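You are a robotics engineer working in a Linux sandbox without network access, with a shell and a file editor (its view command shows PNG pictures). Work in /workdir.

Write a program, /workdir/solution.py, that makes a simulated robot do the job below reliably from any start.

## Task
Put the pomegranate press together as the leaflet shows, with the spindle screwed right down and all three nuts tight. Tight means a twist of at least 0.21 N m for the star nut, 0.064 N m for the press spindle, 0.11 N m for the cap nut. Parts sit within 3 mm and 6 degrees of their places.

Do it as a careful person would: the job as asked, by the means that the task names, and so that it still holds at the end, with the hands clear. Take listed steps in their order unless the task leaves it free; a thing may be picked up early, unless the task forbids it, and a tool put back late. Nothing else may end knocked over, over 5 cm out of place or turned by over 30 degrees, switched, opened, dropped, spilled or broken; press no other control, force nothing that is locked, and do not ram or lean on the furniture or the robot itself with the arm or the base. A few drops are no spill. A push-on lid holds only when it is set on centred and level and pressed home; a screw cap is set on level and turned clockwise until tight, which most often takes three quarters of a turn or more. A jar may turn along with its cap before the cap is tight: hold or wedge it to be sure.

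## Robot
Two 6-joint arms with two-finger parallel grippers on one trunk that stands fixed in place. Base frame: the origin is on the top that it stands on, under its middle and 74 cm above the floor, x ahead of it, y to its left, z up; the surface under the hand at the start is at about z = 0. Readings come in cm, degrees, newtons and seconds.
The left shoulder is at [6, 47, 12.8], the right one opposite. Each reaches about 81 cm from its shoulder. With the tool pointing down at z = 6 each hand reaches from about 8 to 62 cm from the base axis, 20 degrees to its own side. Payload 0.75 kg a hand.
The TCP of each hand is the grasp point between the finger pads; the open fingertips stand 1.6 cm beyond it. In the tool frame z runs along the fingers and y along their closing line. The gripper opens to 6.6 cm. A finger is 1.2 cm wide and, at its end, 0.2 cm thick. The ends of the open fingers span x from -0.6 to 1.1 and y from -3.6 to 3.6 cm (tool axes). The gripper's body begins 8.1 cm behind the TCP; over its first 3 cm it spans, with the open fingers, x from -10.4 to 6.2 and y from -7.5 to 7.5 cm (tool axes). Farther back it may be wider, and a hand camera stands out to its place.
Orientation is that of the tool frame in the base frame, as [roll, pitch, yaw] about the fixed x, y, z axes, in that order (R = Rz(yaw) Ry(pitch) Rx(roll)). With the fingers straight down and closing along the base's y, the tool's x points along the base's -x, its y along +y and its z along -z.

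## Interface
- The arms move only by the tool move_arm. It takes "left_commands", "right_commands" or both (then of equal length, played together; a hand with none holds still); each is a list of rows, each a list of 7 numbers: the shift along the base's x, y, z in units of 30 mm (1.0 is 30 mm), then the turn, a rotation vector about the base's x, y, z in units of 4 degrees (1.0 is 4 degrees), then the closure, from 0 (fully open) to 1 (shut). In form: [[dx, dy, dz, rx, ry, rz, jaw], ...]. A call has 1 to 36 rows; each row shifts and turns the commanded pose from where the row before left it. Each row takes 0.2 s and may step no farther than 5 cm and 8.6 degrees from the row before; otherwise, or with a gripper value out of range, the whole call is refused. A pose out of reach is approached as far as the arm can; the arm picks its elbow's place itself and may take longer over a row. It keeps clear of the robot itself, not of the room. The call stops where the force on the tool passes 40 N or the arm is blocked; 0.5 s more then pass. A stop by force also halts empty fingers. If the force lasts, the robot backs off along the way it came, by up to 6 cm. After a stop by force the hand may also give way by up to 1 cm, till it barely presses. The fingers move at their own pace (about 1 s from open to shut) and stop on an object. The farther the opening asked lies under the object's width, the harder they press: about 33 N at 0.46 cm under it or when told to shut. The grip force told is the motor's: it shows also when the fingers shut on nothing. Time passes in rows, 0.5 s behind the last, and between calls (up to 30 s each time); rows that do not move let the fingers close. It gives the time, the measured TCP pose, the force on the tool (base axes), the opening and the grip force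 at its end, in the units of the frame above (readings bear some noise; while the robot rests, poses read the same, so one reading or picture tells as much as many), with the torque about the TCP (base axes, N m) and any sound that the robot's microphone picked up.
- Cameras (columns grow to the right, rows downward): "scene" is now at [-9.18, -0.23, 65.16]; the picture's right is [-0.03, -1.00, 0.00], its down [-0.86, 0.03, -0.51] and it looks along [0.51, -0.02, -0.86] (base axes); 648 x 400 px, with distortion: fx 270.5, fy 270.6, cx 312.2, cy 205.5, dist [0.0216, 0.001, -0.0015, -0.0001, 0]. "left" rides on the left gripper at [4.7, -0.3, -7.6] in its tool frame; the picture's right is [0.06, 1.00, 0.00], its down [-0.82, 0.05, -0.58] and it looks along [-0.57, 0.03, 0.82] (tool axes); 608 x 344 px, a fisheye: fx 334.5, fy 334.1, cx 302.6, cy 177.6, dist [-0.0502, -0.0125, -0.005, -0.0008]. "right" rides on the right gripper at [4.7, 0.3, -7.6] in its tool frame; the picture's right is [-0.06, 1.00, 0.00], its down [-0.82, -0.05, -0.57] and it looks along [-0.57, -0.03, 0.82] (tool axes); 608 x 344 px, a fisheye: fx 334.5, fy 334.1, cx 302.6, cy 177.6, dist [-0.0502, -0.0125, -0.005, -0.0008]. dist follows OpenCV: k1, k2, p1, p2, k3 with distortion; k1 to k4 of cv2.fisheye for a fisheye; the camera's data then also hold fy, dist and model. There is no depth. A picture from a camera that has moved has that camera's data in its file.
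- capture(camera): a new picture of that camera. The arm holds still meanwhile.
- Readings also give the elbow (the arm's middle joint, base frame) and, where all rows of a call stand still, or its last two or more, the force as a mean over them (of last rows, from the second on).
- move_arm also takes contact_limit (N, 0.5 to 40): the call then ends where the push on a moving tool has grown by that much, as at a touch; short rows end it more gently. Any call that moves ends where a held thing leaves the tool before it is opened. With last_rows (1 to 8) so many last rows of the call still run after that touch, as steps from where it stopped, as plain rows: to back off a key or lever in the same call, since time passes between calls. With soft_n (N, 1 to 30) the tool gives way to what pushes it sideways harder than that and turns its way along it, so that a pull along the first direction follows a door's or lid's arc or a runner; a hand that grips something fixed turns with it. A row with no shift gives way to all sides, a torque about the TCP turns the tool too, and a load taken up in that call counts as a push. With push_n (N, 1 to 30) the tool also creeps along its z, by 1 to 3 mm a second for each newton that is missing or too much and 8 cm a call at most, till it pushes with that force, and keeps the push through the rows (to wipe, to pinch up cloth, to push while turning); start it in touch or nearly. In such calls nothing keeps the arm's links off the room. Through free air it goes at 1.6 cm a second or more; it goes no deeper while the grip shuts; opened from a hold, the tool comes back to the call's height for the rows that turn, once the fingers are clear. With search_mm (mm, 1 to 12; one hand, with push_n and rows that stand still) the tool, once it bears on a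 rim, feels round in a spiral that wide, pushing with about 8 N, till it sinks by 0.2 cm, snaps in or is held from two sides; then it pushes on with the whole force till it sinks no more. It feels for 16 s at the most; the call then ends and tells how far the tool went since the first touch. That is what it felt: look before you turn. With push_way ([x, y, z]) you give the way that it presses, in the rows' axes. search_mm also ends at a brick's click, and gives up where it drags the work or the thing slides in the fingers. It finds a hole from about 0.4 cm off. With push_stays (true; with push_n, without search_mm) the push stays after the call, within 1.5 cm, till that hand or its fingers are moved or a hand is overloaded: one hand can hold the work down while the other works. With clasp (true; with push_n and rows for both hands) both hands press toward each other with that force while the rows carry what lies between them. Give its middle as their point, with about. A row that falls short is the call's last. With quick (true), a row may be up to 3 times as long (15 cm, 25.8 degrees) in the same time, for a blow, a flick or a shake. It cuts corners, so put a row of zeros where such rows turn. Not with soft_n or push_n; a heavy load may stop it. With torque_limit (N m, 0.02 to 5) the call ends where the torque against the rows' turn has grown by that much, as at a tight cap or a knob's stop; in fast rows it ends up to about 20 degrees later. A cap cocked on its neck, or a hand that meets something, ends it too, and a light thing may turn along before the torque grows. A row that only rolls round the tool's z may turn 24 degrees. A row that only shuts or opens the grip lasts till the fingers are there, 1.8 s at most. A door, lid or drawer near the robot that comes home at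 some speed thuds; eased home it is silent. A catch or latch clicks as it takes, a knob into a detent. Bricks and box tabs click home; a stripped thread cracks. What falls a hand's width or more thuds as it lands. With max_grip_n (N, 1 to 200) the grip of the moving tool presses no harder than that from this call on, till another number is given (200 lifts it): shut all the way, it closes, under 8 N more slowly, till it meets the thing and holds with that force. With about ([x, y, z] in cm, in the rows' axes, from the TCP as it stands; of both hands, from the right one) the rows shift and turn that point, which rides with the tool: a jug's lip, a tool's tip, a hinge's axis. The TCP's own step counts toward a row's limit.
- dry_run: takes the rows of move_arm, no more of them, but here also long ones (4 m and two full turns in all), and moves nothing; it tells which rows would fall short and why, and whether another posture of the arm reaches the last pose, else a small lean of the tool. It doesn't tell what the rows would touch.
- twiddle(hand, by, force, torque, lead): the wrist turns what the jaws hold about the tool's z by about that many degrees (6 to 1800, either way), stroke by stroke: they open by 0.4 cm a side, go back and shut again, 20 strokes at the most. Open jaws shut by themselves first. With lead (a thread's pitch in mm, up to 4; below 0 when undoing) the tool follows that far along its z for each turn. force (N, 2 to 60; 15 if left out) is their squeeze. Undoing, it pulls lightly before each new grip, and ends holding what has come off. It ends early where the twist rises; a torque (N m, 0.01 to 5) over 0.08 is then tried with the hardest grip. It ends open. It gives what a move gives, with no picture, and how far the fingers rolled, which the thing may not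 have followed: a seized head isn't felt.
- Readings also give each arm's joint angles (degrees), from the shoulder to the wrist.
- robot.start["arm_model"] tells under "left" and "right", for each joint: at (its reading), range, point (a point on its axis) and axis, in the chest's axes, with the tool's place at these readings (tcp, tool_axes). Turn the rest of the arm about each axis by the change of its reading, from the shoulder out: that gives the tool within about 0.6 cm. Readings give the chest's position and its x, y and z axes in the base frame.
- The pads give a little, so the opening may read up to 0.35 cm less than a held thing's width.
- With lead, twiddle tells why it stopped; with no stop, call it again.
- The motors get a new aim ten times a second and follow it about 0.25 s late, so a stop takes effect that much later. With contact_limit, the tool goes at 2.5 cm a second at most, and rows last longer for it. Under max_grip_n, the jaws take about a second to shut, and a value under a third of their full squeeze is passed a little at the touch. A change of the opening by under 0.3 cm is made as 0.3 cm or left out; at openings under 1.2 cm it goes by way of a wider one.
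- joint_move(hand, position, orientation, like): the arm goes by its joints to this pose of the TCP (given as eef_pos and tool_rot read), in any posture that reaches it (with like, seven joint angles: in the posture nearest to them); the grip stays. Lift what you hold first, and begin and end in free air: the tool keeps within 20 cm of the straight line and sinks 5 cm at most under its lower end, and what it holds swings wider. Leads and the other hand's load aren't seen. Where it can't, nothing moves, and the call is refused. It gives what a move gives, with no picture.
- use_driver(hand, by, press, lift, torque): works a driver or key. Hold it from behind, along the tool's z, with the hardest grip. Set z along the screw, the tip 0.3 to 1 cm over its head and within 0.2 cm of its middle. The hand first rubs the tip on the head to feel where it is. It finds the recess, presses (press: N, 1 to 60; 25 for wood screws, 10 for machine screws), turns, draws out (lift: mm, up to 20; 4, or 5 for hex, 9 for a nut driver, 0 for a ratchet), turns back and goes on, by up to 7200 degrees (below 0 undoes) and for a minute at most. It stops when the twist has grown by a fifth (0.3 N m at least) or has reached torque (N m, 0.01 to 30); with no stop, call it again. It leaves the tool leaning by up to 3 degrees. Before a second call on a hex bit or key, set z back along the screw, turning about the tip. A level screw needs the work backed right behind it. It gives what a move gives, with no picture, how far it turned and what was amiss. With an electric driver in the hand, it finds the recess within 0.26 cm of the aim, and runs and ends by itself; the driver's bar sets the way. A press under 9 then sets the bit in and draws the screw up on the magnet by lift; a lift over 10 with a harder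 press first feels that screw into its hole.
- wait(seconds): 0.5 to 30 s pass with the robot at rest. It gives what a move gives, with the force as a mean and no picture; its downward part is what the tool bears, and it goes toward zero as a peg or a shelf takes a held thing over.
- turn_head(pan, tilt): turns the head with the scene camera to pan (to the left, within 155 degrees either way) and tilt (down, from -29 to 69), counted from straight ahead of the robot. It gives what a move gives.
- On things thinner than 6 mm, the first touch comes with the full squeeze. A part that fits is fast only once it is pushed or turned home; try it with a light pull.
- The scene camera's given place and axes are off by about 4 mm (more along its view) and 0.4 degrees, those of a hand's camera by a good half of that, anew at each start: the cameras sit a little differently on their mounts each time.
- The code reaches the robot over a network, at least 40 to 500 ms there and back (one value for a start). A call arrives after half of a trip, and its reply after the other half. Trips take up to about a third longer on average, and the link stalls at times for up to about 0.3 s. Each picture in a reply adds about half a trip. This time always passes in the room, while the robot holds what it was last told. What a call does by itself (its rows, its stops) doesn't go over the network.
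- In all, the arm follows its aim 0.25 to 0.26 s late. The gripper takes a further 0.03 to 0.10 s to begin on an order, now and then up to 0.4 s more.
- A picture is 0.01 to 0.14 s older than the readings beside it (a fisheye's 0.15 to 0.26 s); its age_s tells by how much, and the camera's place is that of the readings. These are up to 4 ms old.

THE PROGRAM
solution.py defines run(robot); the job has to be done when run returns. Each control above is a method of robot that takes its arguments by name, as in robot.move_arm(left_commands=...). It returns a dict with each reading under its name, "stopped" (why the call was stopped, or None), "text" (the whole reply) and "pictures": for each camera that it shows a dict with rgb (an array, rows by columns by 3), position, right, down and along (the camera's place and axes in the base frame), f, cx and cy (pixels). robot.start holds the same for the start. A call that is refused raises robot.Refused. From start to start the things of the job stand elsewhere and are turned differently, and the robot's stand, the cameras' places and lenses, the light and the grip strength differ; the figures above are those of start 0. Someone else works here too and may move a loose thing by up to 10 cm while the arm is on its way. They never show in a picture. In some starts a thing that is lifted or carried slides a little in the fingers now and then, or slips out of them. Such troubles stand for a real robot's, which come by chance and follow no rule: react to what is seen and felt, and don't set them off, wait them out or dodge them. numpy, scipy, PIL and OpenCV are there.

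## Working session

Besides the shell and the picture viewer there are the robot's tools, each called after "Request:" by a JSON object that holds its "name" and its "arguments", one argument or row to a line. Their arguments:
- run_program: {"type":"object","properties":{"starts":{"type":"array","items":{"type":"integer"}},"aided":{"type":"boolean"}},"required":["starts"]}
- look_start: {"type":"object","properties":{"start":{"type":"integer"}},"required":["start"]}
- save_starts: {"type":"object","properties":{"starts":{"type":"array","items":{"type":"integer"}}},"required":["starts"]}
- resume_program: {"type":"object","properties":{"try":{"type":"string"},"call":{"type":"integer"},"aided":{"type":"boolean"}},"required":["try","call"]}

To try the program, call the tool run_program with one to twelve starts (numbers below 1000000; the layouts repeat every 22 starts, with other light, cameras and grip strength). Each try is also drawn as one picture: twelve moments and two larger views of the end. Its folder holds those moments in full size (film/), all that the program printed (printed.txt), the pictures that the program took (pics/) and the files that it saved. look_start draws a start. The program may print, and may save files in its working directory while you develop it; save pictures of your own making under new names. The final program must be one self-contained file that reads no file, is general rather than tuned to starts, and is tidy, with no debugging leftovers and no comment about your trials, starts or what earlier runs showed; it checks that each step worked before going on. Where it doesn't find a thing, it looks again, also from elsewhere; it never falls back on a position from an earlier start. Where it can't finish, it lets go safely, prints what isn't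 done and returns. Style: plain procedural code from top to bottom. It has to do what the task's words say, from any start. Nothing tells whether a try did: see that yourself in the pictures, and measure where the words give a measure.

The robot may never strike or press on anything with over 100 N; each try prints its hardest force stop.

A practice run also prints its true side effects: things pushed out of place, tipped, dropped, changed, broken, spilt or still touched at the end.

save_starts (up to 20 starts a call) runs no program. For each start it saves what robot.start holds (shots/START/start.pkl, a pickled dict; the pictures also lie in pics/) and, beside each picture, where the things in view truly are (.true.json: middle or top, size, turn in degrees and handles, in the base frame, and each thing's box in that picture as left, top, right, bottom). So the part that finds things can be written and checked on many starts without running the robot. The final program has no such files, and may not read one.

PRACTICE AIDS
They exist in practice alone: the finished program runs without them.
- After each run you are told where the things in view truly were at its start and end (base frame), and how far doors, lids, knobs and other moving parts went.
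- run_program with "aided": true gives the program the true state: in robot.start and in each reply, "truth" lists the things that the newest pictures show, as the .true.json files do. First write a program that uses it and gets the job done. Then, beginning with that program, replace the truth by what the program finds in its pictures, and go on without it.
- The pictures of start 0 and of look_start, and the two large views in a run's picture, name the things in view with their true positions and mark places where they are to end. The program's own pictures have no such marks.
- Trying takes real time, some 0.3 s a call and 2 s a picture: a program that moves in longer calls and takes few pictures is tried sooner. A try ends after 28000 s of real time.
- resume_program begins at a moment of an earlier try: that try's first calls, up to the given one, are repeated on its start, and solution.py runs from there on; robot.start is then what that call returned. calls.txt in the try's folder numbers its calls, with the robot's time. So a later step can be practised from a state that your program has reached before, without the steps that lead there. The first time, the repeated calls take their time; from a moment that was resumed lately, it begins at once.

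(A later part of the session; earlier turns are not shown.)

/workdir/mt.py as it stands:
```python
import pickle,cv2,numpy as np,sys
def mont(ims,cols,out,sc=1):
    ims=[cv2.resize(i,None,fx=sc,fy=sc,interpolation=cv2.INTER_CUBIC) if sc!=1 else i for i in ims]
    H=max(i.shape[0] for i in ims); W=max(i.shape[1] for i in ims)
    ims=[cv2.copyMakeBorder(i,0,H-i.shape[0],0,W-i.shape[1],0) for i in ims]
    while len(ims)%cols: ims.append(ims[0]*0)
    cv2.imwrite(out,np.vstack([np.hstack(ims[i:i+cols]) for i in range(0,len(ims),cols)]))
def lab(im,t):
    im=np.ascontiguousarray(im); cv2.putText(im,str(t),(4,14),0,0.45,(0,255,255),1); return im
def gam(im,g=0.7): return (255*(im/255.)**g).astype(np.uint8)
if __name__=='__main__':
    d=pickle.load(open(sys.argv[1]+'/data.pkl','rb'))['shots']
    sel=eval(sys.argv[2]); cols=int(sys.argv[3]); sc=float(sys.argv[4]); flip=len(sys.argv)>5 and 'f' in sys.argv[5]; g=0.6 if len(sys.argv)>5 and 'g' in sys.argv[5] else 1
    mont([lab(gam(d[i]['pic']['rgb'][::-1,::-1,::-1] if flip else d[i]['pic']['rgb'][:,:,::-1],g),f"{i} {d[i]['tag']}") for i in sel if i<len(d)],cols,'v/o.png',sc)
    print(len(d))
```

```bash
cd /workdir && cat src/l_move.py src/m_run.py src/x_tail.py build.py lg.py fm.py
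```

```text
from k_put import *
# ---------------------------------------------------------------- moving things on the table


def free_places(job, things, places, margin):
    """Those of the places (moves of the things) that keep this far from all else, with the room that is left."""
    others = [other for other in job.things.values() if other.seen and not any(other is thing for thing in things)
              and not any(other is arm.load for arm in job.arms.values())]
    posts = np.array(ROBOT_POSTS + job.clutter + [post for other in others for post in posts_of(other)])
    own = np.array([post for thing in things for post in posts_of(thing)])
    found = []
    for move in places:
        xy = apply(move, own[:, :3] * (1, 1, 0))[:, :2]
        gap = (norm(xy[:, None] - posts[:, :2]) - posts[:, 2] - own[:, 2:3]).min()
        gap = min(gap, (xy[:, 1] - own[:, 2]).min() - job.edge)
        if gap > margin:
            found.append((gap, move))
    return found


def table_places(job, thing, arms):
    """Free places on the table for the part, those that suit these arms best first."""
    rest = LOOKS[thing.kind].rest if thing.lying else np.eye(4)
    model = frame(rest, shape=thing.shape)
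    turns = range(0, 360, 30) if thing.lying or is_keyed(thing) else (0,)
    moves = [flat(x, y, 0, turn) for x in np.arange(10, 46, 1.5) for y in np.arange(-48, 19, 1.5) for turn in turns]
    strain = lambda T: max(abs(norm((T[:3, 3] - SHOULDER[arm.side])[:2]) - 36) - 3 * (arm.side == "left") for arm in arms)
    thing.seen = False
    places = free_places(job, [model], [move for move in moves if strain(move) < 30], 1.0)
    thing.seen = True
    places = [move @ rest for gap, move in sorted(places, key=lambda place: strain(place[1]) - 2.5 * min(place[0], 4))]
    return places[:12] + places[12:300:7]


def put_choice(job, arm, thing, grasp, place):
    """The best way to stand the part at a place with this grasp: (ease, the part's pose)."""
    room = surroundings(job, arm, [thing], thing.spec.opening, load=False)
    poses = [place @ spin(turn) for turn in range(0, 360, 360 if is_keyed(thing) else 15 if thing.lying else 30)]
    return best_of([(ease(arm, room, [raised(T @ grasp, h) for h in (0, 3, 7)]), T) for T in poses])


def choose_handover(job, giver, thing):
    """A pose for the giver to take the part, and a place on the table from which the right arm can put it on."""
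    spec, taker = thing.spec, job.arms["right"]
    leans = (90, -90, 70, -70, 110, -110, 130, -130, 50, -50) if thing.lying else (0, 10, 20, -10, 30, -20, 40, -30)
    picks = [(*best_of(pick_choices(job, giver, thing, grasp_pose(spec, grip, lean))), rank)
             for rank, lean in enumerate(leans) for grip in spec.grips]
    picks = sorted([(score * 0.9 ** rank, T) for score, T, rank in picks if score > 0], key=lambda pick: -pick[0])[:12]
    choices = []
    for place in table_places(job, thing, [giver, taker]) if picks else []:
        ways = [(min(score, put), T, there) for score, T in picks
                for put, there in [put_choice(job, giver, thing, inv(thing.T) @ T, place)]]
        score, T, there = best_of(ways)
        if score > 0:
            choices.append((min(score, choose_grasp(job, taker, thing, there)[0]), (T, there)))
            if choices[-1][0] > 2.2 - 0.05 * len(choices):
                break
    return best_of(choices)


def set_down(job, arm, place):
    """Stands the held part on the table at this pose and lets go of it."""
    thing = arm.load
    travel(job, arm, raised(place @ inv(in_hand(arm)), 4))
    measure_held(job, arm, hand_view(job, arm), 0.6)
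    goal = place @ inv(in_hand(arm))
    settle(job, arm, raised(goal, 1.2), tolerance=0.3)
    slide(job, arm, raised(goal, -0.35), 0.3, free=False)
    relax(job, arm)
    thing.T, thing.parent, arm.load = shifted(place, (world(thing) - place)[:3, 3] * (1, 1, 0)), None, None
    set_gap(job, arm, thing.spec.opening)
    rise(job, arm, 3)


def base_strain(T):
    """By how much a base at T is too far off for the right arm to screw its parts on."""
    away = norm(apply(T, [(RODS[0], 0, 0), (RODS[1], 0, 0), (0, 0, 0)])[:, :2] - SHOULDER["right"][:2])
    return (away - (51.5, 51.5, 48.5)).max()


def choose_drag(job, arm):
    """A pose for the tool on a rod, and a move that brings the base within easy reach."""
    base = job.things["base"]
    centre, spec = pose(base.T[:3, 3]), PARTS["tube"]
    moves = [centre @ flat(x, y, 0, turn) @ inv(centre) for x, y, _ in lattice((-10, 4), (-10, 4), (0, 0), 1) for turn in range(-20, 21, 10)]
    moves = [move for move in moves if base_strain(move @ base.T) < -0.7]
    cost = lambda move: norm(apply(move, base.T[:3, 3]) - base.T[:3, 3]) + abs(yaw_of(move)) / 4
    moves = sorted(free_places(job, with_parts(job, base), moves, 0.0), key=lambda place: cost(place[1]) - 2 * min(place[0], 2.5))
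    room, far = surroundings(job, arm, gap=2.6), surroundings(job, arm, with_parts(job, base), 2.6)
    rod = min(RODS, key=lambda x: norm(apply(base.T, (x, 0, 0)) - SHOULDER[arm.side]))
    for _, move in moves[:5]:
        poses = [(base.T @ grasp_pose(spec, (rod, 0, z, azimuth), lean), z)
                 for z, lean in ((9.5, 35), (9.5, -35), (11, 20), (13, 0)) for azimuth in range(0, 360, 15)]
        pull = unit(apply(move, apply(base.T, (rod, 0, 0))) - apply(base.T, (rod, 0, 0)))
        choices = [(min(ease(arm, room, [raised(T, h) for h in (0, 4, 22 - z)]), ease(arm, far, [move @ T])), T, z) for T, z in poses]
        _, T = best_of([(score + abs(T[:3, 1] @ pull) - 0.2 * z, T) for score, T, z in choices if score > 0])
        if T is not None:
            return T, move
    raise Trouble("the base can't be brought within reach")


def draw_base_near(job, arm):
    """Slides the base by one of its rods where it stands too far off."""
    base = job.things["base"]
    for _ in range(3):
        if base_strain(base.T) < 0:
            return
        T, move = choose_drag(job, arm)
        grasp = inv(base.T) @ T
        set_gap(job, arm, 2.6)
        travel(job, arm, raised(T, 22 - T[2, 3]))
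        measure_holder(job, arm, hand_view(job, arm), base, 0.7)
        T = base.T @ grasp
        slide(job, arm, T, 0.6)
        settle(job, arm, T, tolerance=0.15)
        set_gap(job, arm, 0)
        slide(job, arm, move @ T, 0.2)
        set_gap(job, arm, 2.6)
        base.T = hand_pose(arm) @ inv(grasp)
        rise(job, arm, 22 - T[2, 3])
        print('  dragged', as_six(move @ T @ inv(grasp))[[0, 1, 5]], end=' ')  #DBG
        match = follow_base(job, hand_view(job, arm), 2.5, range(-20, 21, 4))
        print(round(match, 2), as_six(base.T)[[0, 1, 5]], base_strain(base.T))  #DBG
        if match < 0.25:
            raise Trouble("the base is not where it was drawn")
from l_move import *
# ---------------------------------------------------------------- the job

STEPS = ["cup", "catcher", "pan", "disc", "basket", "plunger", "tube 1", "tube 2", "bar", "washer 1", "washer 2",
         "star 1", "star 2", "spindle", "grip", "cap"]


def new_thing(name):
    kind = name.split()[0]
    thing = frame(flat(WALL, 0), shape=SHAPES[kind])
    vars(thing).update(name=name, kind=kind, number=int(name.endswith("2")), seen=False, racked=kind in ("tube", "washer"),
                       not_at=[], failed=[], done=False)
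    return thing


def new_job(robot):
    return Record(robot=robot, reply=robot.start, arms={side: new_arm(robot.start, side) for side in SHOULDER},
                  things={name: new_thing(name) for name in ["base", "leaflet", "rack"] + STEPS},
                  clutter=[(35, 0, 70, ROD_TOP)], head_shift=np.zeros(3), edge=0.0)


def look_round(job):
    """Takes both arms out of the way and finds what is on the table."""
    for arm in job.arms.values():
        park(job, arm)
    for pan in (-30, 20, 0):
        if pan == 0 or not all(job.things[kind].seen for kind in LARGE):
            view = head_view(job, pan)
            survey(job, view)
    print('  survey', job.scores, [name for name, thing in job.things.items() if not thing.seen])  #DBG
    return view


def get_ready(job):
    """Finds everything, and calibrates the right arm and the head's camera on the base."""
    base, right = job.things["base"], job.arms["right"]
    for arm in job.arms.values():
        if not arm.aim_known:
            regain_aim(job, arm)
        park(job, arm)
    view = head_view(job)
    survey(job, view)
    if not all(job.things[kind].seen for kind in ("base", "leaflet", "rack")):
        view = look_round(job)
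    if not base.seen:
        raise Trouble("the base is not to be seen")
    print('  survey', job.scores, [name for name, thing in job.things.items() if not thing.seen])  #DBG
    calibrate_mount(job, right)
    before = base.T
    calibrate_arm(job, right, base, 7)
    shift = (base.T - before)[:3, 3] * (1, 1, 0)
    if norm(shift) < 2.5:
        job.head_shift += shift
        for other in [view.camera] + [thing for thing in job.things.values() if thing is not base and thing.seen]:
            other.T = shifted(other.T, shift)
    sweep(job, [job.things[name] for name in STEPS], 5)
    map_clutter(job, view)


def find(job, thing):
    """Looks for a part that has not been seen yet, or was not where it had been."""
    if thing.kind != "spindle":
        look_round(job)
    sweep(job, [thing], 20)
    if not thing.seen:
        thing.not_at.clear()
        raise Trouble(f"the {thing.name} is not to be found")
    look_round(job)


def fetch(job, thing):
    """Gets the part into the right hand, if need be by way of a better place on the table."""
    right, left = job.arms["right"], job.arms["left"]
    if not thing.seen:
        find(job, thing)
    set_goal(job, thing)
    job.clutter = [post for post in job.clutter if norm(post[:2] - middle_of(thing.shape, thing.T)[:2]) > 5]
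    score, T = choose_grasp(job, right, thing)
    print('  grasp', round(score, 2))  #DBG
    if score < 0.6:
        park(job, right)
        giver = left if thing.T[1, 3] > -10 else right
        if not giver.calibrated:
            calibrate_mount(job, giver)
            calibrate_arm(job, giver, thing, 5)
        better, way = choose_handover(job, giver, thing)
        print('  handover', giver.side, round(better, 2), way and way[1][:2, 3])  #DBG
        if better > max(score, 0):
            take(job, giver, thing, way[0])
            set_down(job, giver, way[1])
            park(job, left)
            score, T = choose_grasp(job, right, thing)
    if score <= 0:
        raise Trouble(f"the {thing.name} can't be taken")
    take(job, right, thing, T)


def fit_part(job, thing):
    arm = job.arms["right"]
    if thing.name == "tube 1":
        draw_base_near(job, arm)
    fetch(job, thing)
    if thing.holder is not job.things["base"]:
        put_on(job, arm)
        thing.T, thing.parent = world(thing), None
        mark(job, 'stood')  #DBG
        fetch(job, thing)
    if thing.spec.torque:
        screw_on(job, arm)
    elif thing.kind == "grip":
        key_on(job, arm)
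    else:
        put_on(job, arm)
    thing.done = True


def free_hands(job):
    """Stands whatever is still held on the table, and takes the hands away."""
    for arm in job.arms.values():
        if arm.load is not None:
            rise(job, arm, 3)
            for place in table_places(job, arm.load, [arm]):
                score, place = put_choice(job, arm, arm.load, inv(in_hand(arm)), place)
                if score > 1:
                    set_down(job, arm, place)
                    break
        elif arm.jaw == 1:
            set_gap(job, arm, min(arm.gap + 1.2, FULL_GAP))
        park(job, arm)


def keep_trying(job, step, *arguments):
    """Does a step, and after trouble begins it afresh. False if it does not work."""
    for attempt in range(6):
        try:
            if attempt:
                free_hands(job)
                look_round(job)
            step(job, *arguments)
            return True
        except Trouble as trouble:
            print(f"Trouble: {trouble}.")
    return False


def run(robot):
    job = new_job(robot)
    if keep_trying(job, get_ready):
        mark(job, 'ready')  #DBG
        for name in STEPS:
            if not keep_trying(job, fit_part, job.things[name]):
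                break
            mark(job, name)  #DBG
    keep_trying(job, free_hands)
    left_over = [name for name in STEPS if not job.things[name].done]
    print("Not fitted: " + ", ".join(left_over) + "." if left_over else "The press is put together.")
import pickle, os, sys, time, numpy as np
np.set_printoptions(precision=2,suppress=True,linewidth=250)
np.set_printoptions(legacy='1.25')
NAMES={'press base':'base','juice cup':'cup','seed catcher':'catcher','juice pan':'pan','drain disc':'disc','press basket':'basket','press plunger':'plunger','spacer tube':'tube','crossbar':'bar','washer':'washer','star nut':'star','press spindle':'spindle','hand grip':'grip','cap nut':'cap'}
def truth_pose(o):
    k=NAMES[o['name']]; c=np.array(o['centre']); T=flat(*c,o['yaw'])@pose(R=rot((o['tilt'],0,0)))
    return T@pose((0,{'base':3.4,'pan':1.58}.get(k,0),-o['size'][2]/2))
def truth_things(truth):
    out={}
    for o in truth or []:
        if o['name'] in NAMES:
            k=NAMES[o['name']]; n=k
            if k in('tube','washer','star'): n=k+(' 2' if k+' 1' in out else ' 1')
            out[n]=truth_pose(o)
    return out
class Spy:
    "records calls and pictures"
    def __init__(s,robot): s.r=robot; s.start=robot.start; s.Refused=robot.Refused; s.log=[]; s.n=0; s.last=robot.start; s.truth=robot.start.get('truth'); s.known=truth_things(s.truth); s.job=None; os.makedirs('shots',exist_ok=True)
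    def __getattr__(s,name):
        def call(**kw):
            r=getattr(s.r,name)(**kw)
            if 'time' in r and 'left_eef_pos' in r: s.last=r
            for c,p in (r.get('pictures') or {}).items():
                s.truth=r.get('truth'); s.known.update(truth_things(s.truth)); p=dict(p); p['rgb']=cv2.imencode('.jpg',p['rgb'],[1,97,cv2.IMWRITE_JPEG_SAMPLING_FACTOR,0x111111])[1]
                pickle.dump(dict(cam=c,pic=p,truth=r.get('truth'),call=len(s.log)+1,job=frozen(s.job),state={k:v for k,v in s.last.items() if k not in('pictures','text','truth')}),open(f'shots/{s.n:03d}.pkl','wb')); s.n+=1; SHOT[0]=s.n-1
            s.log.append((name,kw,{k:v for k,v in r.items() if k not in('pictures','truth')}))
            extra=[l for l in r.get('text','').split('\n') if any(w in l for w in ('sound','heard','thud','crack','click'))] if name!='capture' else []
            if (r.get('stopped') and 'torque_limit' not in kw) or extra: print('  !!',len(s.log),name,r.get('stopped'),extra)
            return r
        return call
    def save(s,**extra): pickle.dump(dict(log=s.log,**extra),open('data.pkl','wb'))
SHOT=[0]
def frozen(job):
    if job is None: return None
    r,rep=job.robot,job.reply; job.robot=None; job.reply={k:v for k,v in rep.items() if k not in('pictures','truth')}
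    for t in job.things.values(): t.shape=None
    b=pickle.dumps(job); job.robot,job.reply=r,rep
    for t in job.things.values(): t.shape=SHAPES[t.kind]
    return b
def thaw(b,robot=None):
    job=pickle.loads(b); job.robot=robot
    for t in job.things.values():
        t.shape=SHAPES[t.kind]
        vars(t).setdefault('failed',[])
        if hasattr(t,'spec'): t.spec=PARTS[('lying ' if t.spec.leans[0]==SLANTS[0] else '')+t.kind]
    if robot is not None: robot.job=job
    return job
def mark(job,name):
    open(f'state_{name}.pkl','wb').write(frozen(job)); print(f'== {name} call {len(job.robot.log)} shot {SHOT[0]} t={job.reply.get("time")}',flush=True)
def restore(robot,run,name): return thaw(open(f'/workdir/runs/{run}/state_{name}.pkl','rb').read(),robot)

_search=search
def draw(view,bodies,solids,tag):
    if not view.lens.fisheye: return
    im=cv2.resize((255*(view.rgb[:,:,::-1]/255.)**.75).astype(np.uint8),None,fx=1.5,fy=1.5,interpolation=cv2.INTER_CUBIC) if not hasattr(view,'im') else view.im
    for b in bodies:
        e=visible_edges(view,b,list(bodies)+list(solids))
        if not len(e.index): continue
        find_edges(e,2); w=edge_errors(e,1.0)[2]
        for p,ww in zip(e.pixels,w): cv2.circle(im,tuple(np.round(((p+.5)*1.5-.5)*16).astype(int)),16,(0,255,0) if ww>.15 else (255,0,255),-1,cv2.LINE_AA,4)
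    if not hasattr(view,'im'): view.no=SHOT[0]; view.tag=''
    view.im=im; view.tag+=tag+' '; o=im[::-1,::-1].copy(); cv2.putText(o,f'{view.no} {view.tag}',(4,16),0,.6,(0,255,255),1)
    os.makedirs('fits',exist_ok=True); cv2.imwrite(f'fits/{view.no:03d}.jpg',o,[1,85])
def search(view,body,bodies,solids,*a,**k):
    m=_search(view,body,bodies,solids,*a,**k); draw(view,bodies,solids,f"{getattr(bodies[0],'name','')} {m:.2f}"); return m
def nearest_true(job,th):
    T=truth_things(job.robot.truth); B=job.robot.known.get('base'); est=inv(job.things['base'].T)@world(th)
    c=[inv(B)@P for n,P in T.items() if n.split()[0]==th.kind and B is not None]
    return (min(c,key=lambda P:norm(P[:3,3]-est[:3,3])) if c else None),est
def truly(job,th):
    P,est=nearest_true(job,th); B=job.robot.known.get('base')
    return '' if P is None else f'| true {P[:3,3]} tilt {tilt_of(P):.0f} yaw {yaw_of(P):.0f} base {as_six(B)[[0,1,5]].round(1)}'
def debug_truth(job,arm):
    th=arm.load; P,est=nearest_true(job,th)
    if P is not None:
        mid=(0,0,th.shape.corners[:,2].max()/2)
        print('  est-true (mid)',apply(est,mid)-apply(P,mid),'tilt',round(tilt_of(est),1),round(tilt_of(P),1),'yaw',round(wrap(yaw_of(est)-yaw_of(P),180),1) if is_keyed(th) else '')
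_new_job=new_job; _run=run
def new_job(robot):
    job=_new_job(robot)
    if isinstance(robot,Spy): robot.job=job
    return job
def logged(f,robot):
    "runs f with prints going to log.txt; only a digest is printed"
    import io,contextlib,traceback
    robot=Spy(robot)
    with open('log.txt','w',buffering=1) as out, contextlib.redirect_stdout(out):
        try: f(robot)
        except Exception: print('CRASH',traceback.format_exc()[-900:])
    robot.save(); L=open('log.txt').read().split('\n'); last=[l for l in L if l.startswith('==')][-1:]
    print(last,[l[:70] for l in L if l.startswith(('Trouble','CRASH','Not','The'))][:8])
def run(robot): logged(_run,robot)
import sys,re,glob
def body(final):
    out=[]
    for f in sorted(glob.glob('/workdir/src/[a-w]_*.py')):
        s=open(f).read()
        s=re.sub(r'^from [a-z]_\w+ import \*\n','',s,flags=re.M)
        if 'a_geo' not in f: s=re.sub(r'^from scipy.*\n','',s,flags=re.M)
        if final: s=re.sub(r'^.*#DBG\n','',s,flags=re.M)
        out.append(s.strip('\n'))
    return '\n\n\n'.join(out)+'\n'
if __name__=='__main__':
    if sys.argv[1]=='final': s=body(True)
    else: s=body(False)+'\n'+open('/workdir/src/x_tail.py').read()+'\n'+(open(sys.argv[1]).read() if sys.argv[1]!='dev' else '')
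    open('/workdir/solution.py','w').write(s); compile(s,'solution.py','exec')
import sys,glob,re
# lg.py RUN START FROM TO [drop-regex]
f=glob.glob(f'runs/{int(sys.argv[1]):03d}_start{sys.argv[2]}/log.txt')[0]; on=sys.argv[3]=='-'
drop=sys.argv[5] if len(sys.argv)>5 else r'survey|at grasp'
for l in open(f):
    if not on and re.search(sys.argv[3],l): on=True
    elif on and len(sys.argv)>4 and re.search(sys.argv[4],l): print(l[:100].rstrip()); break
    if on and not re.search(drop,l): print(re.sub(r' +',' ',l.rstrip()).replace('[ ','[').replace(' ]',']')[:170])
import sys,cv2,glob
from mt import mont
a=sys.argv[1].split(',');run=glob.glob(f'runs/{int(a[0]):03d}_start'+(a[1] if len(a)>1 else '*'))[0]; sel=eval(sys.argv[2]); cols=int(sys.argv[3]) if len(sys.argv)>3 else 2; sc=float(sys.argv[4]) if len(sys.argv)>4 else .75
ims=[cv2.imread(f'{run}/fits/{i:03d}.jpg') for i in sel]; ims=[i for i in ims if i is not None]
mont([cv2.resize(i,None,fx=sc,fy=sc,interpolation=cv2.INTER_AREA) for i in ims],cols,'v/o.png')
```

```bash
cd /workdir && python lg.py 21 76 '== catcher' '== disc'; echo; python lg.py 21 76 '== washer 2' 'XXX' | head -120; ls runs/021_start76
```

```text
== catcher call 88 shot 23 t=209.2
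 grasp -9
 calibrated left [1.7 1.48 3.5 1.12 1.24] [-0. -0.42 -0.43 -3.18 -1.04 0.68 0.24 0.59 -0.07 -0.31 -0.38 0.16]
 handover left 2.62 [16. 7.5]
 look 0.53 0.69 [-0. -0.02 -0.01] 0
 look 0.44 0.92 [0.12 0.03 0.09] 0
 look 0.42 0.88 [0.03 -0.01 -0.] 0
 gap 0.27 25.8
 look 0.46 0.93 [-0.9 0.27 0.01] 3
 look 0.38 0.89 [0.06 0.03 0.03] 0
 look 0.37 0.79 [-0.05 0.1 0.03] 0
 gap 0.34 25.9
 line up 0.31 0.43 [0.17 0.03 1.01 -0.94 -0.28 -2.02]
 est-true (mid) [0.02 0.01 0.01] tilt 0.8 1.0 yaw -2.9
 down 12.1 0.13 12.68 [-0.08 -0.14] [-1.3, -3.9, 4.9]
 down 12.1 0.22 12.65 [-0.15 -0.12] [-2.0, -4.2, 3.7]
 down 12.1 0.35 12.66 [-0.15 -0.07] [-2.4, -4.1, 4.7]
 down 12.1 0.55 12.3 [-0.02 -0.09] [-1.2, -3.1, -2.0]
 down 11.4 0 11.69 [-0.09 -0.12] [6.0, 9.8, 2.3]
 down 10.5 0.16 10.92 [-0.02 -0.15] [1.2, 1.3, 4.5]
 down 8.9 0 9.41 [-0.08 -0.14] [5.1, 9.8, 1.4]
 down 8.9 0.22 9.1 [-0.06 -0.13] [-0.9, 0.7, 2.5]
 down 7.3 0 7.41 [-0.08 -0.07] [1.8, 1.3, 1.0]
 down 5.7 0 5.94 [-0.05 -0.09] [-1.2, -0.6, 1.4]
 down 4.1 0 4.31 [-0.12 -0.06] [0.7, 0.5, 1.5]
 down 2.5 0 2.67 [-0.04 -0.12] [0.4, -0.7, -0.3]
 down 0.9 0 1.46 [-0.03 -0.16] [1.4, 0.9, 3.7]
 down 0.9 0.22 1.24 [0.02 -0.19] [0.3, 0.0, 3.5]
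 down -0.3 0 0.23 [0.02 -0.19] [1.2, 2.3, 3.6]
 seated 0.39 [0.18 -0.06 -0.13] 1.0 | true [-0.04 0.06 6.23] tilt 1 yaw 14 base [24.2 -8.3 -68.]
== pan call 177 shot 42 t=441.9
 grasp -9
 handover left 2.41 [13. 4.5]
 look 0.41 0.88 [0.5 -0.24 0.12] 0
 look 0.43 0.9 [0.05 -0.05 0.01] 0
 look 0.37 0.86 [0.03 0.02 -0.01] 0
 gap 5.38 17.6
 look 0.49 0.83 [-0.69 0.41 -0.02] 0
 look 0.41 0.82 [-0.1 -0. 0.13] 0
 look 0.36 0.58 [-0.02 0. -0.05] 0
 gap 5.35 17.9
 line up 0.27 0.38 [0.4 -0.01 1.23 0.74 0.27 0.]
 est-true (mid) [0.08 -0.03 -0.04] tilt 0.6 1.0 yaw
 down 0.18 0.13 0.23 [-0.06 -0.01] [-1.2, -4.7, 0.2]
 down -0.3 0 -0.07 [-0.03 -0.07] [2.8, 7.4, 1.2]
 seated 0.36 [-0.06 -0.01 -0.04] 0.4 | true [-0.23 0.04 6.6] tilt 0 yaw 143 base [24.2 -8.3 -68.]
== disc call 227 shot 52 t=563.3

== washer 2 call 442 shot 94 t=1034.0
 grasp 2.92
 look 0.4 0.89 [0.17 -0.21 0.22] -3
 look 0.44 0.93 [0.03 0. 0.05] 0
 look 0.38 0.87 [-0.03 -0.03 -0.01] 0
 gap 3.0 17.5
 line up 0.51 0.34 [-0.03 0. 0.9 0.12 0.65 -0.13]
 est-true (mid) [0.14 -0.04 0.09] tilt 0.2 0.0 yaw
 wiggled -0.4
 wiggled -0.41
 first stroke -0.65 0.04621594993818704 [0.8, -1.1, 9.5]
 regrip 0.43 [0.13 -0.01 0.93] | true [-6.82 0. 18.4] tilt 0 yaw -38 base [24.2 -8.3 -68.]
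 stroke 149 2.98 0.07037050922955639 [3.0, 9.3, 0.1] None
 regrip 0.42 [0.15 0.02 0.84] | true [-6.82 0. 18.3] tilt 0 yaw 27 base [24.2 -8.3 -68.]
 stroke 149 2.94 0.024555670321420843 [-1.7, -0.7, -1.6] None
 regrip 0.43 [0.16 0.02 0.73] | true [-6.78 0.06 18.2] tilt 0 yaw 93 base [23.9 -8.3 -66.]
 stroke 149 2.94 0.06018239724038473 [2.5, 9.0, 0.3] None
 regrip 0.44 [0.17 -0. 0.63] | true [-6.78 0.06 18.1] tilt 0 yaw 154 base [23.9 -8.3 -66.]
 stroke 149 2.94 0.04005421202376222 [3.3, 9.9, -0.5] None
 regrip 0.43 [0.16 -0. 0.51] | true [-6.78 0.06 18.] tilt 0 yaw -146 base [23.9 -8.3 -66.]
 stroke 149 2.94 0.03260648699036016 [-1.3, -0.2, -0.4] None
 regrip 0.43 [0.24 0.06 0.41] | true [-6.78 0.06 17.9] tilt 0 yaw -86 base [23.9 -8.3 -66.]
 stroke 149 2.94 0.04032046579620479 [2.0, 6.0, 0.0] None
 regrip 0.46 [0.19 0.06 0.32] | true [-6.78 0.06 17.8] tilt 0 yaw -26 base [23.9 -8.3 -66.]
 stroke -43 2.94 -0.17075196164822967 [0.1, 4.9, 4.5] stopped in row 6 (right hand): the torque grew by the amount asked; the commanded pose is now the measured one
 tighten [[-42.9 -40.2 -37.4 -34.3]
 [0.23 0.24 0.31 0.36]] [2.9, 7.0, 6.6] None
 seated 0.4 [0.09 -0.06 0.36] 0.2 | true [-6.78 0.06 17.7] tilt 0 yaw -141 base [23.9 -8.3 -66.]
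== star 1 call 548 shot 107 t=1235.0
 grasp 2.91
 look 0.37 0.94 [0.01 0.07 0.2] 13
 look 0.41 0.95 [0.13 -0.02 0.1] 0
 look 0.37 0.89 [-0.07 0.03 -0.02] 0
 gap 3.0 17.1
 line up 0.51 0.36 [-0. -0.01 0.95 0.78 0.6 -7.13]
 est-true (mid) [0.05 0.16 0.2] tilt 0.7 0.0 yaw
 wiggled -0.19
 wiggled -0.58
 first stroke -0.89 0.0749015191845625 [-0.5, -0.6, 5.3]
 regrip 0.19 [0.25 0.13 0.44] | true [6.88 -0. 18.4] tilt 0 yaw 141 base [23.9 -8.3 -66.]
 stroke 149 2.71 0.1413149455995797 [-0.3, -7.4, 8.2] None
 regrip 0.49 [0.23 -0.19 0.9] | true [6.8 0.08 18.3] tilt 0 yaw -155 base [24.1 -8.8 -70.]
 stroke 149 2.94 0.010254418067996684 [0.8, 1.8, 4.1] None
 regrip 0.47 [0.09 0.14 0.73] | true [6.8 0.08 18.2] tilt 0 yaw -95 base [24.1 -8.8 -70.]
 stroke 149 2.94 -0.020396013729495458 [-0.2, -2.6, 14.6] None
 regrip 0.45 [0.16 0.09 0.56] | true [6.8 0.08 18.1] tilt 0 yaw -35 base [24.1 -8.8 -70.]
 stroke 149 2.94 0.02075391520533241 [3.2, 2.3, 12.0] None
 regrip 0.45 [0.15 0.09 0.45] | true [6.8 0.08 18.] tilt 0 yaw 24 base [24.1 -8.8 -70.]
 stroke 149 2.94 0.0328242267316427 [0.4, 0.3, 5.8] None
 regrip 0.47 [0.12 0.09 0.36] | true [6.8 0.08 17.9] tilt 0 yaw 84 base [24.1 -8.8 -70.]
 stroke 149 2.94 0.05014862161064387 [-0.3, -0.3, 7.9] None
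 regrip 0.48 [0.09 0.09 0.29] | true [6.8 0.08 17.8] tilt 0 yaw 144 base [24.1 -8.8 -70.]
 stroke -71 2.94 -0.07203233777607175 [0.2, -0.8, -1.1] stopped in row 5 (right hand): the torque grew by the amount asked; the commanded pose is now the measured one
 tighten [[-69.6 -66.7 -63.4 -60.5 -57.7 -55. -52.3 -49.3 -46.2 -43.5]
 [0.06 0.16 0.12 0.14 0.19 0.23 0.27 0.28 0.29 0.37]] [-0.7, -4.1, 13.5] None
 seated 0.32 [0.11 -0.22 0.22] 0.5 | true [6.8 0.08 17.7] tilt 0 yaw 38 base [24.1 -8.8 -70.]
== star 2 call 654 shot 120 t=1432.4
 grasp 2.98
 look 0.27 0.52 [-0.07 -0.16 -0.] 1
 look 0.24 0.64 [0.01 0.03 -0.06] 2
 look 0.23 0.62 [0.01 -0.15 -0.05] 6
 gap 2.5 25.4
 line up 0.21 0.26 [0.05 0.05 0.65 0.13 0.21 1.49]
 est-true (mid) [0.22 -0.08 0.09] tilt 0.8 0.0 yaw
 wiggled -0.77
 wiggled -1.3
 first stroke -1.56 0.014116537815045476 [-1.4, -5.3, -4.8]
 regrip 0.24 [0.06 0.08 1.61] | true [-0.13 0.05 14.8] tilt 0 yaw -27 base [24.1 -8.8 -70.]
 stroke 150 2.5 0.058832095920260605 [1.9, 2.3, 0.3] None
 regrip 0.17 [0.06 0.08 1.46] | true [-0.03 0.02 14.6] tilt 0 yaw 31 base [24.1 -8.8 -70.]
 stroke 149 2.5 0.02022187880083598 [3.1, 2.2, 3.5] None
 regrip 0.22 [0.06 0.05 1.11] | true [-0.03 0.02 14.5] tilt 0 yaw 91 base [24.1 -8.8 -70.]
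 stroke 150 2.5 0.04047947216541883 [1.9, 3.7, 6.5] None
 regrip 0.23 [0.08 0.02 0.95] | true [-0.03 0.02 14.4] tilt 0 yaw 150 base [24.1 -8.8 -70.]
 stroke 149 2.5 0.06807735971643501 [1.5, 0.9, 0.0] None
 regrip 0.22 [0.09 0.01 0.81] | true [-0.03 0.02 14.2] tilt 0 yaw -149 base [24.1 -8.8 -70.]
 stroke 149 2.5 0.04151366439654517 [1.2, 1.1, 0.7] None
 regrip 0.23 [0.13 0.01 0.6] | true [-0.03 0.02 14.1] tilt 0 yaw -90 base [24.1 -8.8 -70.]
 stroke 149 2.5 0.02007605935780559 [2.0, 3.3, 6.7] None
 regrip 0.27 [0.09 0.02 0.53] | true [-0.03 0.02 13.9] tilt 0 yaw -29 base [24.1 -8.8 -70.]
 stroke 150 2.5 0.009360650387848467 [0.5, 0.0, 1.3] None
 regrip 0.19 [0.11 0. 0.38] | true [-0.03 0.02 13.8] tilt 0 yaw 31 base [24.1 -8.8 -70.]
 stroke -100 2.5 -0.11988092874535994 [1.7, 2.2, 0.7] stopped in row 7 (right hand): the torque grew by the amount asked; the commanded pose is now the measured one
 tighten [[-98.3]
 [0.16]] [-0.4, -1.3, 17.1] None
 seated 0.28 [0.08 -0.02 0.2] 1.1 | true [-0.03 0.02 13.8] tilt 0 yaw -21 base [24.1 -8.8 -70.]
== spindle call 779 shot 134 t=1721.9
 grasp 3.0
 look 0.25 0.93 [0.15 -0.15 0.23] 34
 look 0.27 0.89 [-0.05 0.06 0.18] 1
 look 0.29 0.76 [-0.05 0.06 -0.03] 0
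 gap 5.54 18.2
 line up 0.34 0.38 [0.29 -0. 1.23 0.25 0.39 -0.24]
 est-true (mid) [0.44 0.06 0.33] tilt 0.3 0.0 yaw
 down 1.7 0.13 2.52 [0.09 -0.14] [-1.7, 0.6, 10.1]
 down 1.7 0.22 1.69 [-0.25 0.16] [-2.6, -8.7, -1.7]
 down 1.05 0 1.66 [-0.26 0.19] [6.1, 8.6, 8.7]
 down 1.05 0.22 1.56 [-0.28 0.11] [1.1, -1.6, 9.9]
 down 1.05 0.35 1.47 [-0.27 0.1] [0.7, -2.9, 10.2]
 keying 1.43 0.2 -0.01
 keying 1.4 0.2 0.05
 keying 1.37 0.2 0.04
 keying 1.36 0.1 0.0
 keying 1.3 0.1 0.01
 keying 1.04 -0.2 0.07
 keying 0.96 -1.7 0.46
 keying 0.83 -1.3 0.37
 down -0.3 0.0 0.77 [-0.22 0.02] [6.6, 8.6, 9.3]
 down -0.3 0.22 0.17 [-0.24 -0.01] [-0.2, -3.2, 10.5]
 seated 0.3 [-0.03 -0.04 0.34] 1.4 | true [-0.13 0.05 19.8] tilt 0 yaw -31 base [24.1 -8.8 -70.]
== grip call 820 shot 140 t=1872.4
 grasp 2.8
 look 0.32 0.93 [0.09 -0.16 0.12] 0
 look 0.34 0.94 [0. -0.06 0.14] 0
 look 0.34 0.93 [0.02 -0.01 0.05] 0
 gap 2.06 26.4
 line up 0.38 0.28 [0.06 -0. 1.18 -0.07 0.23 -0.]
 est-true (mid) [0.09 0.01 0.08] tilt 0.9 1.0 yaw
 wiggled -0.2
 wiggled -0.37
calls.txt
data.pkl
film
film.png
fits
log.txt
pics
printed.txt
shots
solution.py
state_bar.pkl
state_basket.pkl
state_cap.pkl
state_catcher.pkl
state_cup.pkl
state_disc.pkl
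state_grip.pkl
state_pan.pkl
state_plunger.pkl
state_ready.pkl
state_spindle.pkl
state_star 1.pkl
state_star 2.pkl
state_tube 1.pkl
state_tube 2.pkl
state_washer 1.pkl
state_washer 2.pkl
```

View /workdir/start0/pics/000_scene.png

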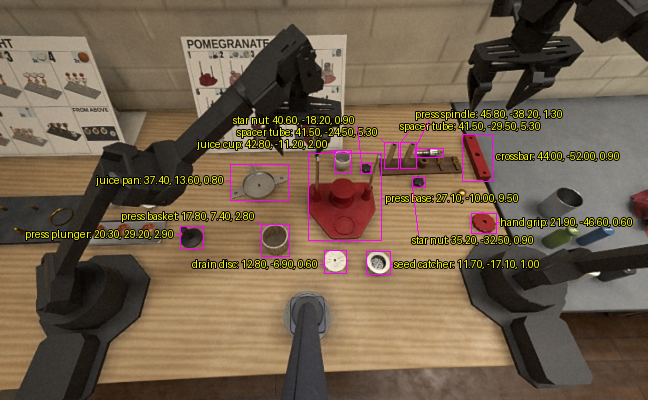

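```bash
cd /workdir && ls runs/021_start76/fits | tr '\n' ' '; python fm.py 21,76 '[38,39,40,41,51,58]' 2 .8
```

```text
004.jpg 005.jpg 006.jpg 007.jpg 008.jpg 009.jpg 010.jpg 011.jpg 012.jpg 013.jpg 014.jpg 015.jpg 016.jpg 017.jpg 018.jpg 019.jpg 020.jpg 021.jpg 022.jpg 023.jpg 027.jpg 028.jpg 029.jpg 030.jpg 031.jpg 032.jpg 033.jpg 034.jpg 035.jpg 036.jpg 037.jpg 038.jpg 039.jpg 040.jpg 041.jpg 042.jpg 043.jpg 044.jpg 045.jpg 046.jpg 047.jpg 048.jpg 049.jpg 050.jpg 051.jpg 052.jpg 053.jpg 054.jpg 055.jpg 056.jpg 057.jpg 058.jpg 059.jpg 060.jpg 061.jpg 062.jpg 063.jpg 064.jpg 065.jpg 066.jpg 067.jpg 068.jpg 069.jpg 070.jpg 071.jpg 072.jpg 073.jpg 074.jpg 075.jpg 076.jpg 077.jpg 078.jpg 079.jpg 080.jpg 081.jpg 082.jpg 083.jpg 084.jpg 085.jpg 086.jpg 087.jpg 088.jpg 089.jpg 090.jpg 091.jpg 092.jpg 093.jpg 094.jpg 095.jpg 096.jpg 097.jpg 098.jpg 099.jpg 100.jpg 101.jpg 102.jpg 103.jpg 104.jpg 105.jpg 106.jpg 107.jpg 108.jpg 109.jpg 110.jpg 111.jpg 112.jpg 113.jpg 114.jpg 115.jpg 116.jpg 117.jpg 118.jpg 119.jpg 120.jpg 121.jpg 122.jpg 123.jpg 124.jpg 125.jpg 126.jpg 127.jpg 128.jpg 129.jpg 130.jpg 131.jpg 132.jpg 133.jpg 134.jpg 135.jpg 136.jpg 137.jpg 138.jpg 139.jpg 140.jpg 141.jpg 142.jpg 143.jpg 144.jpg 145.jpg 146.jpg 147.jpg 148.jpg 149.jpg 150.jpg 151.jpg 152.jpg 153.jpg 
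```

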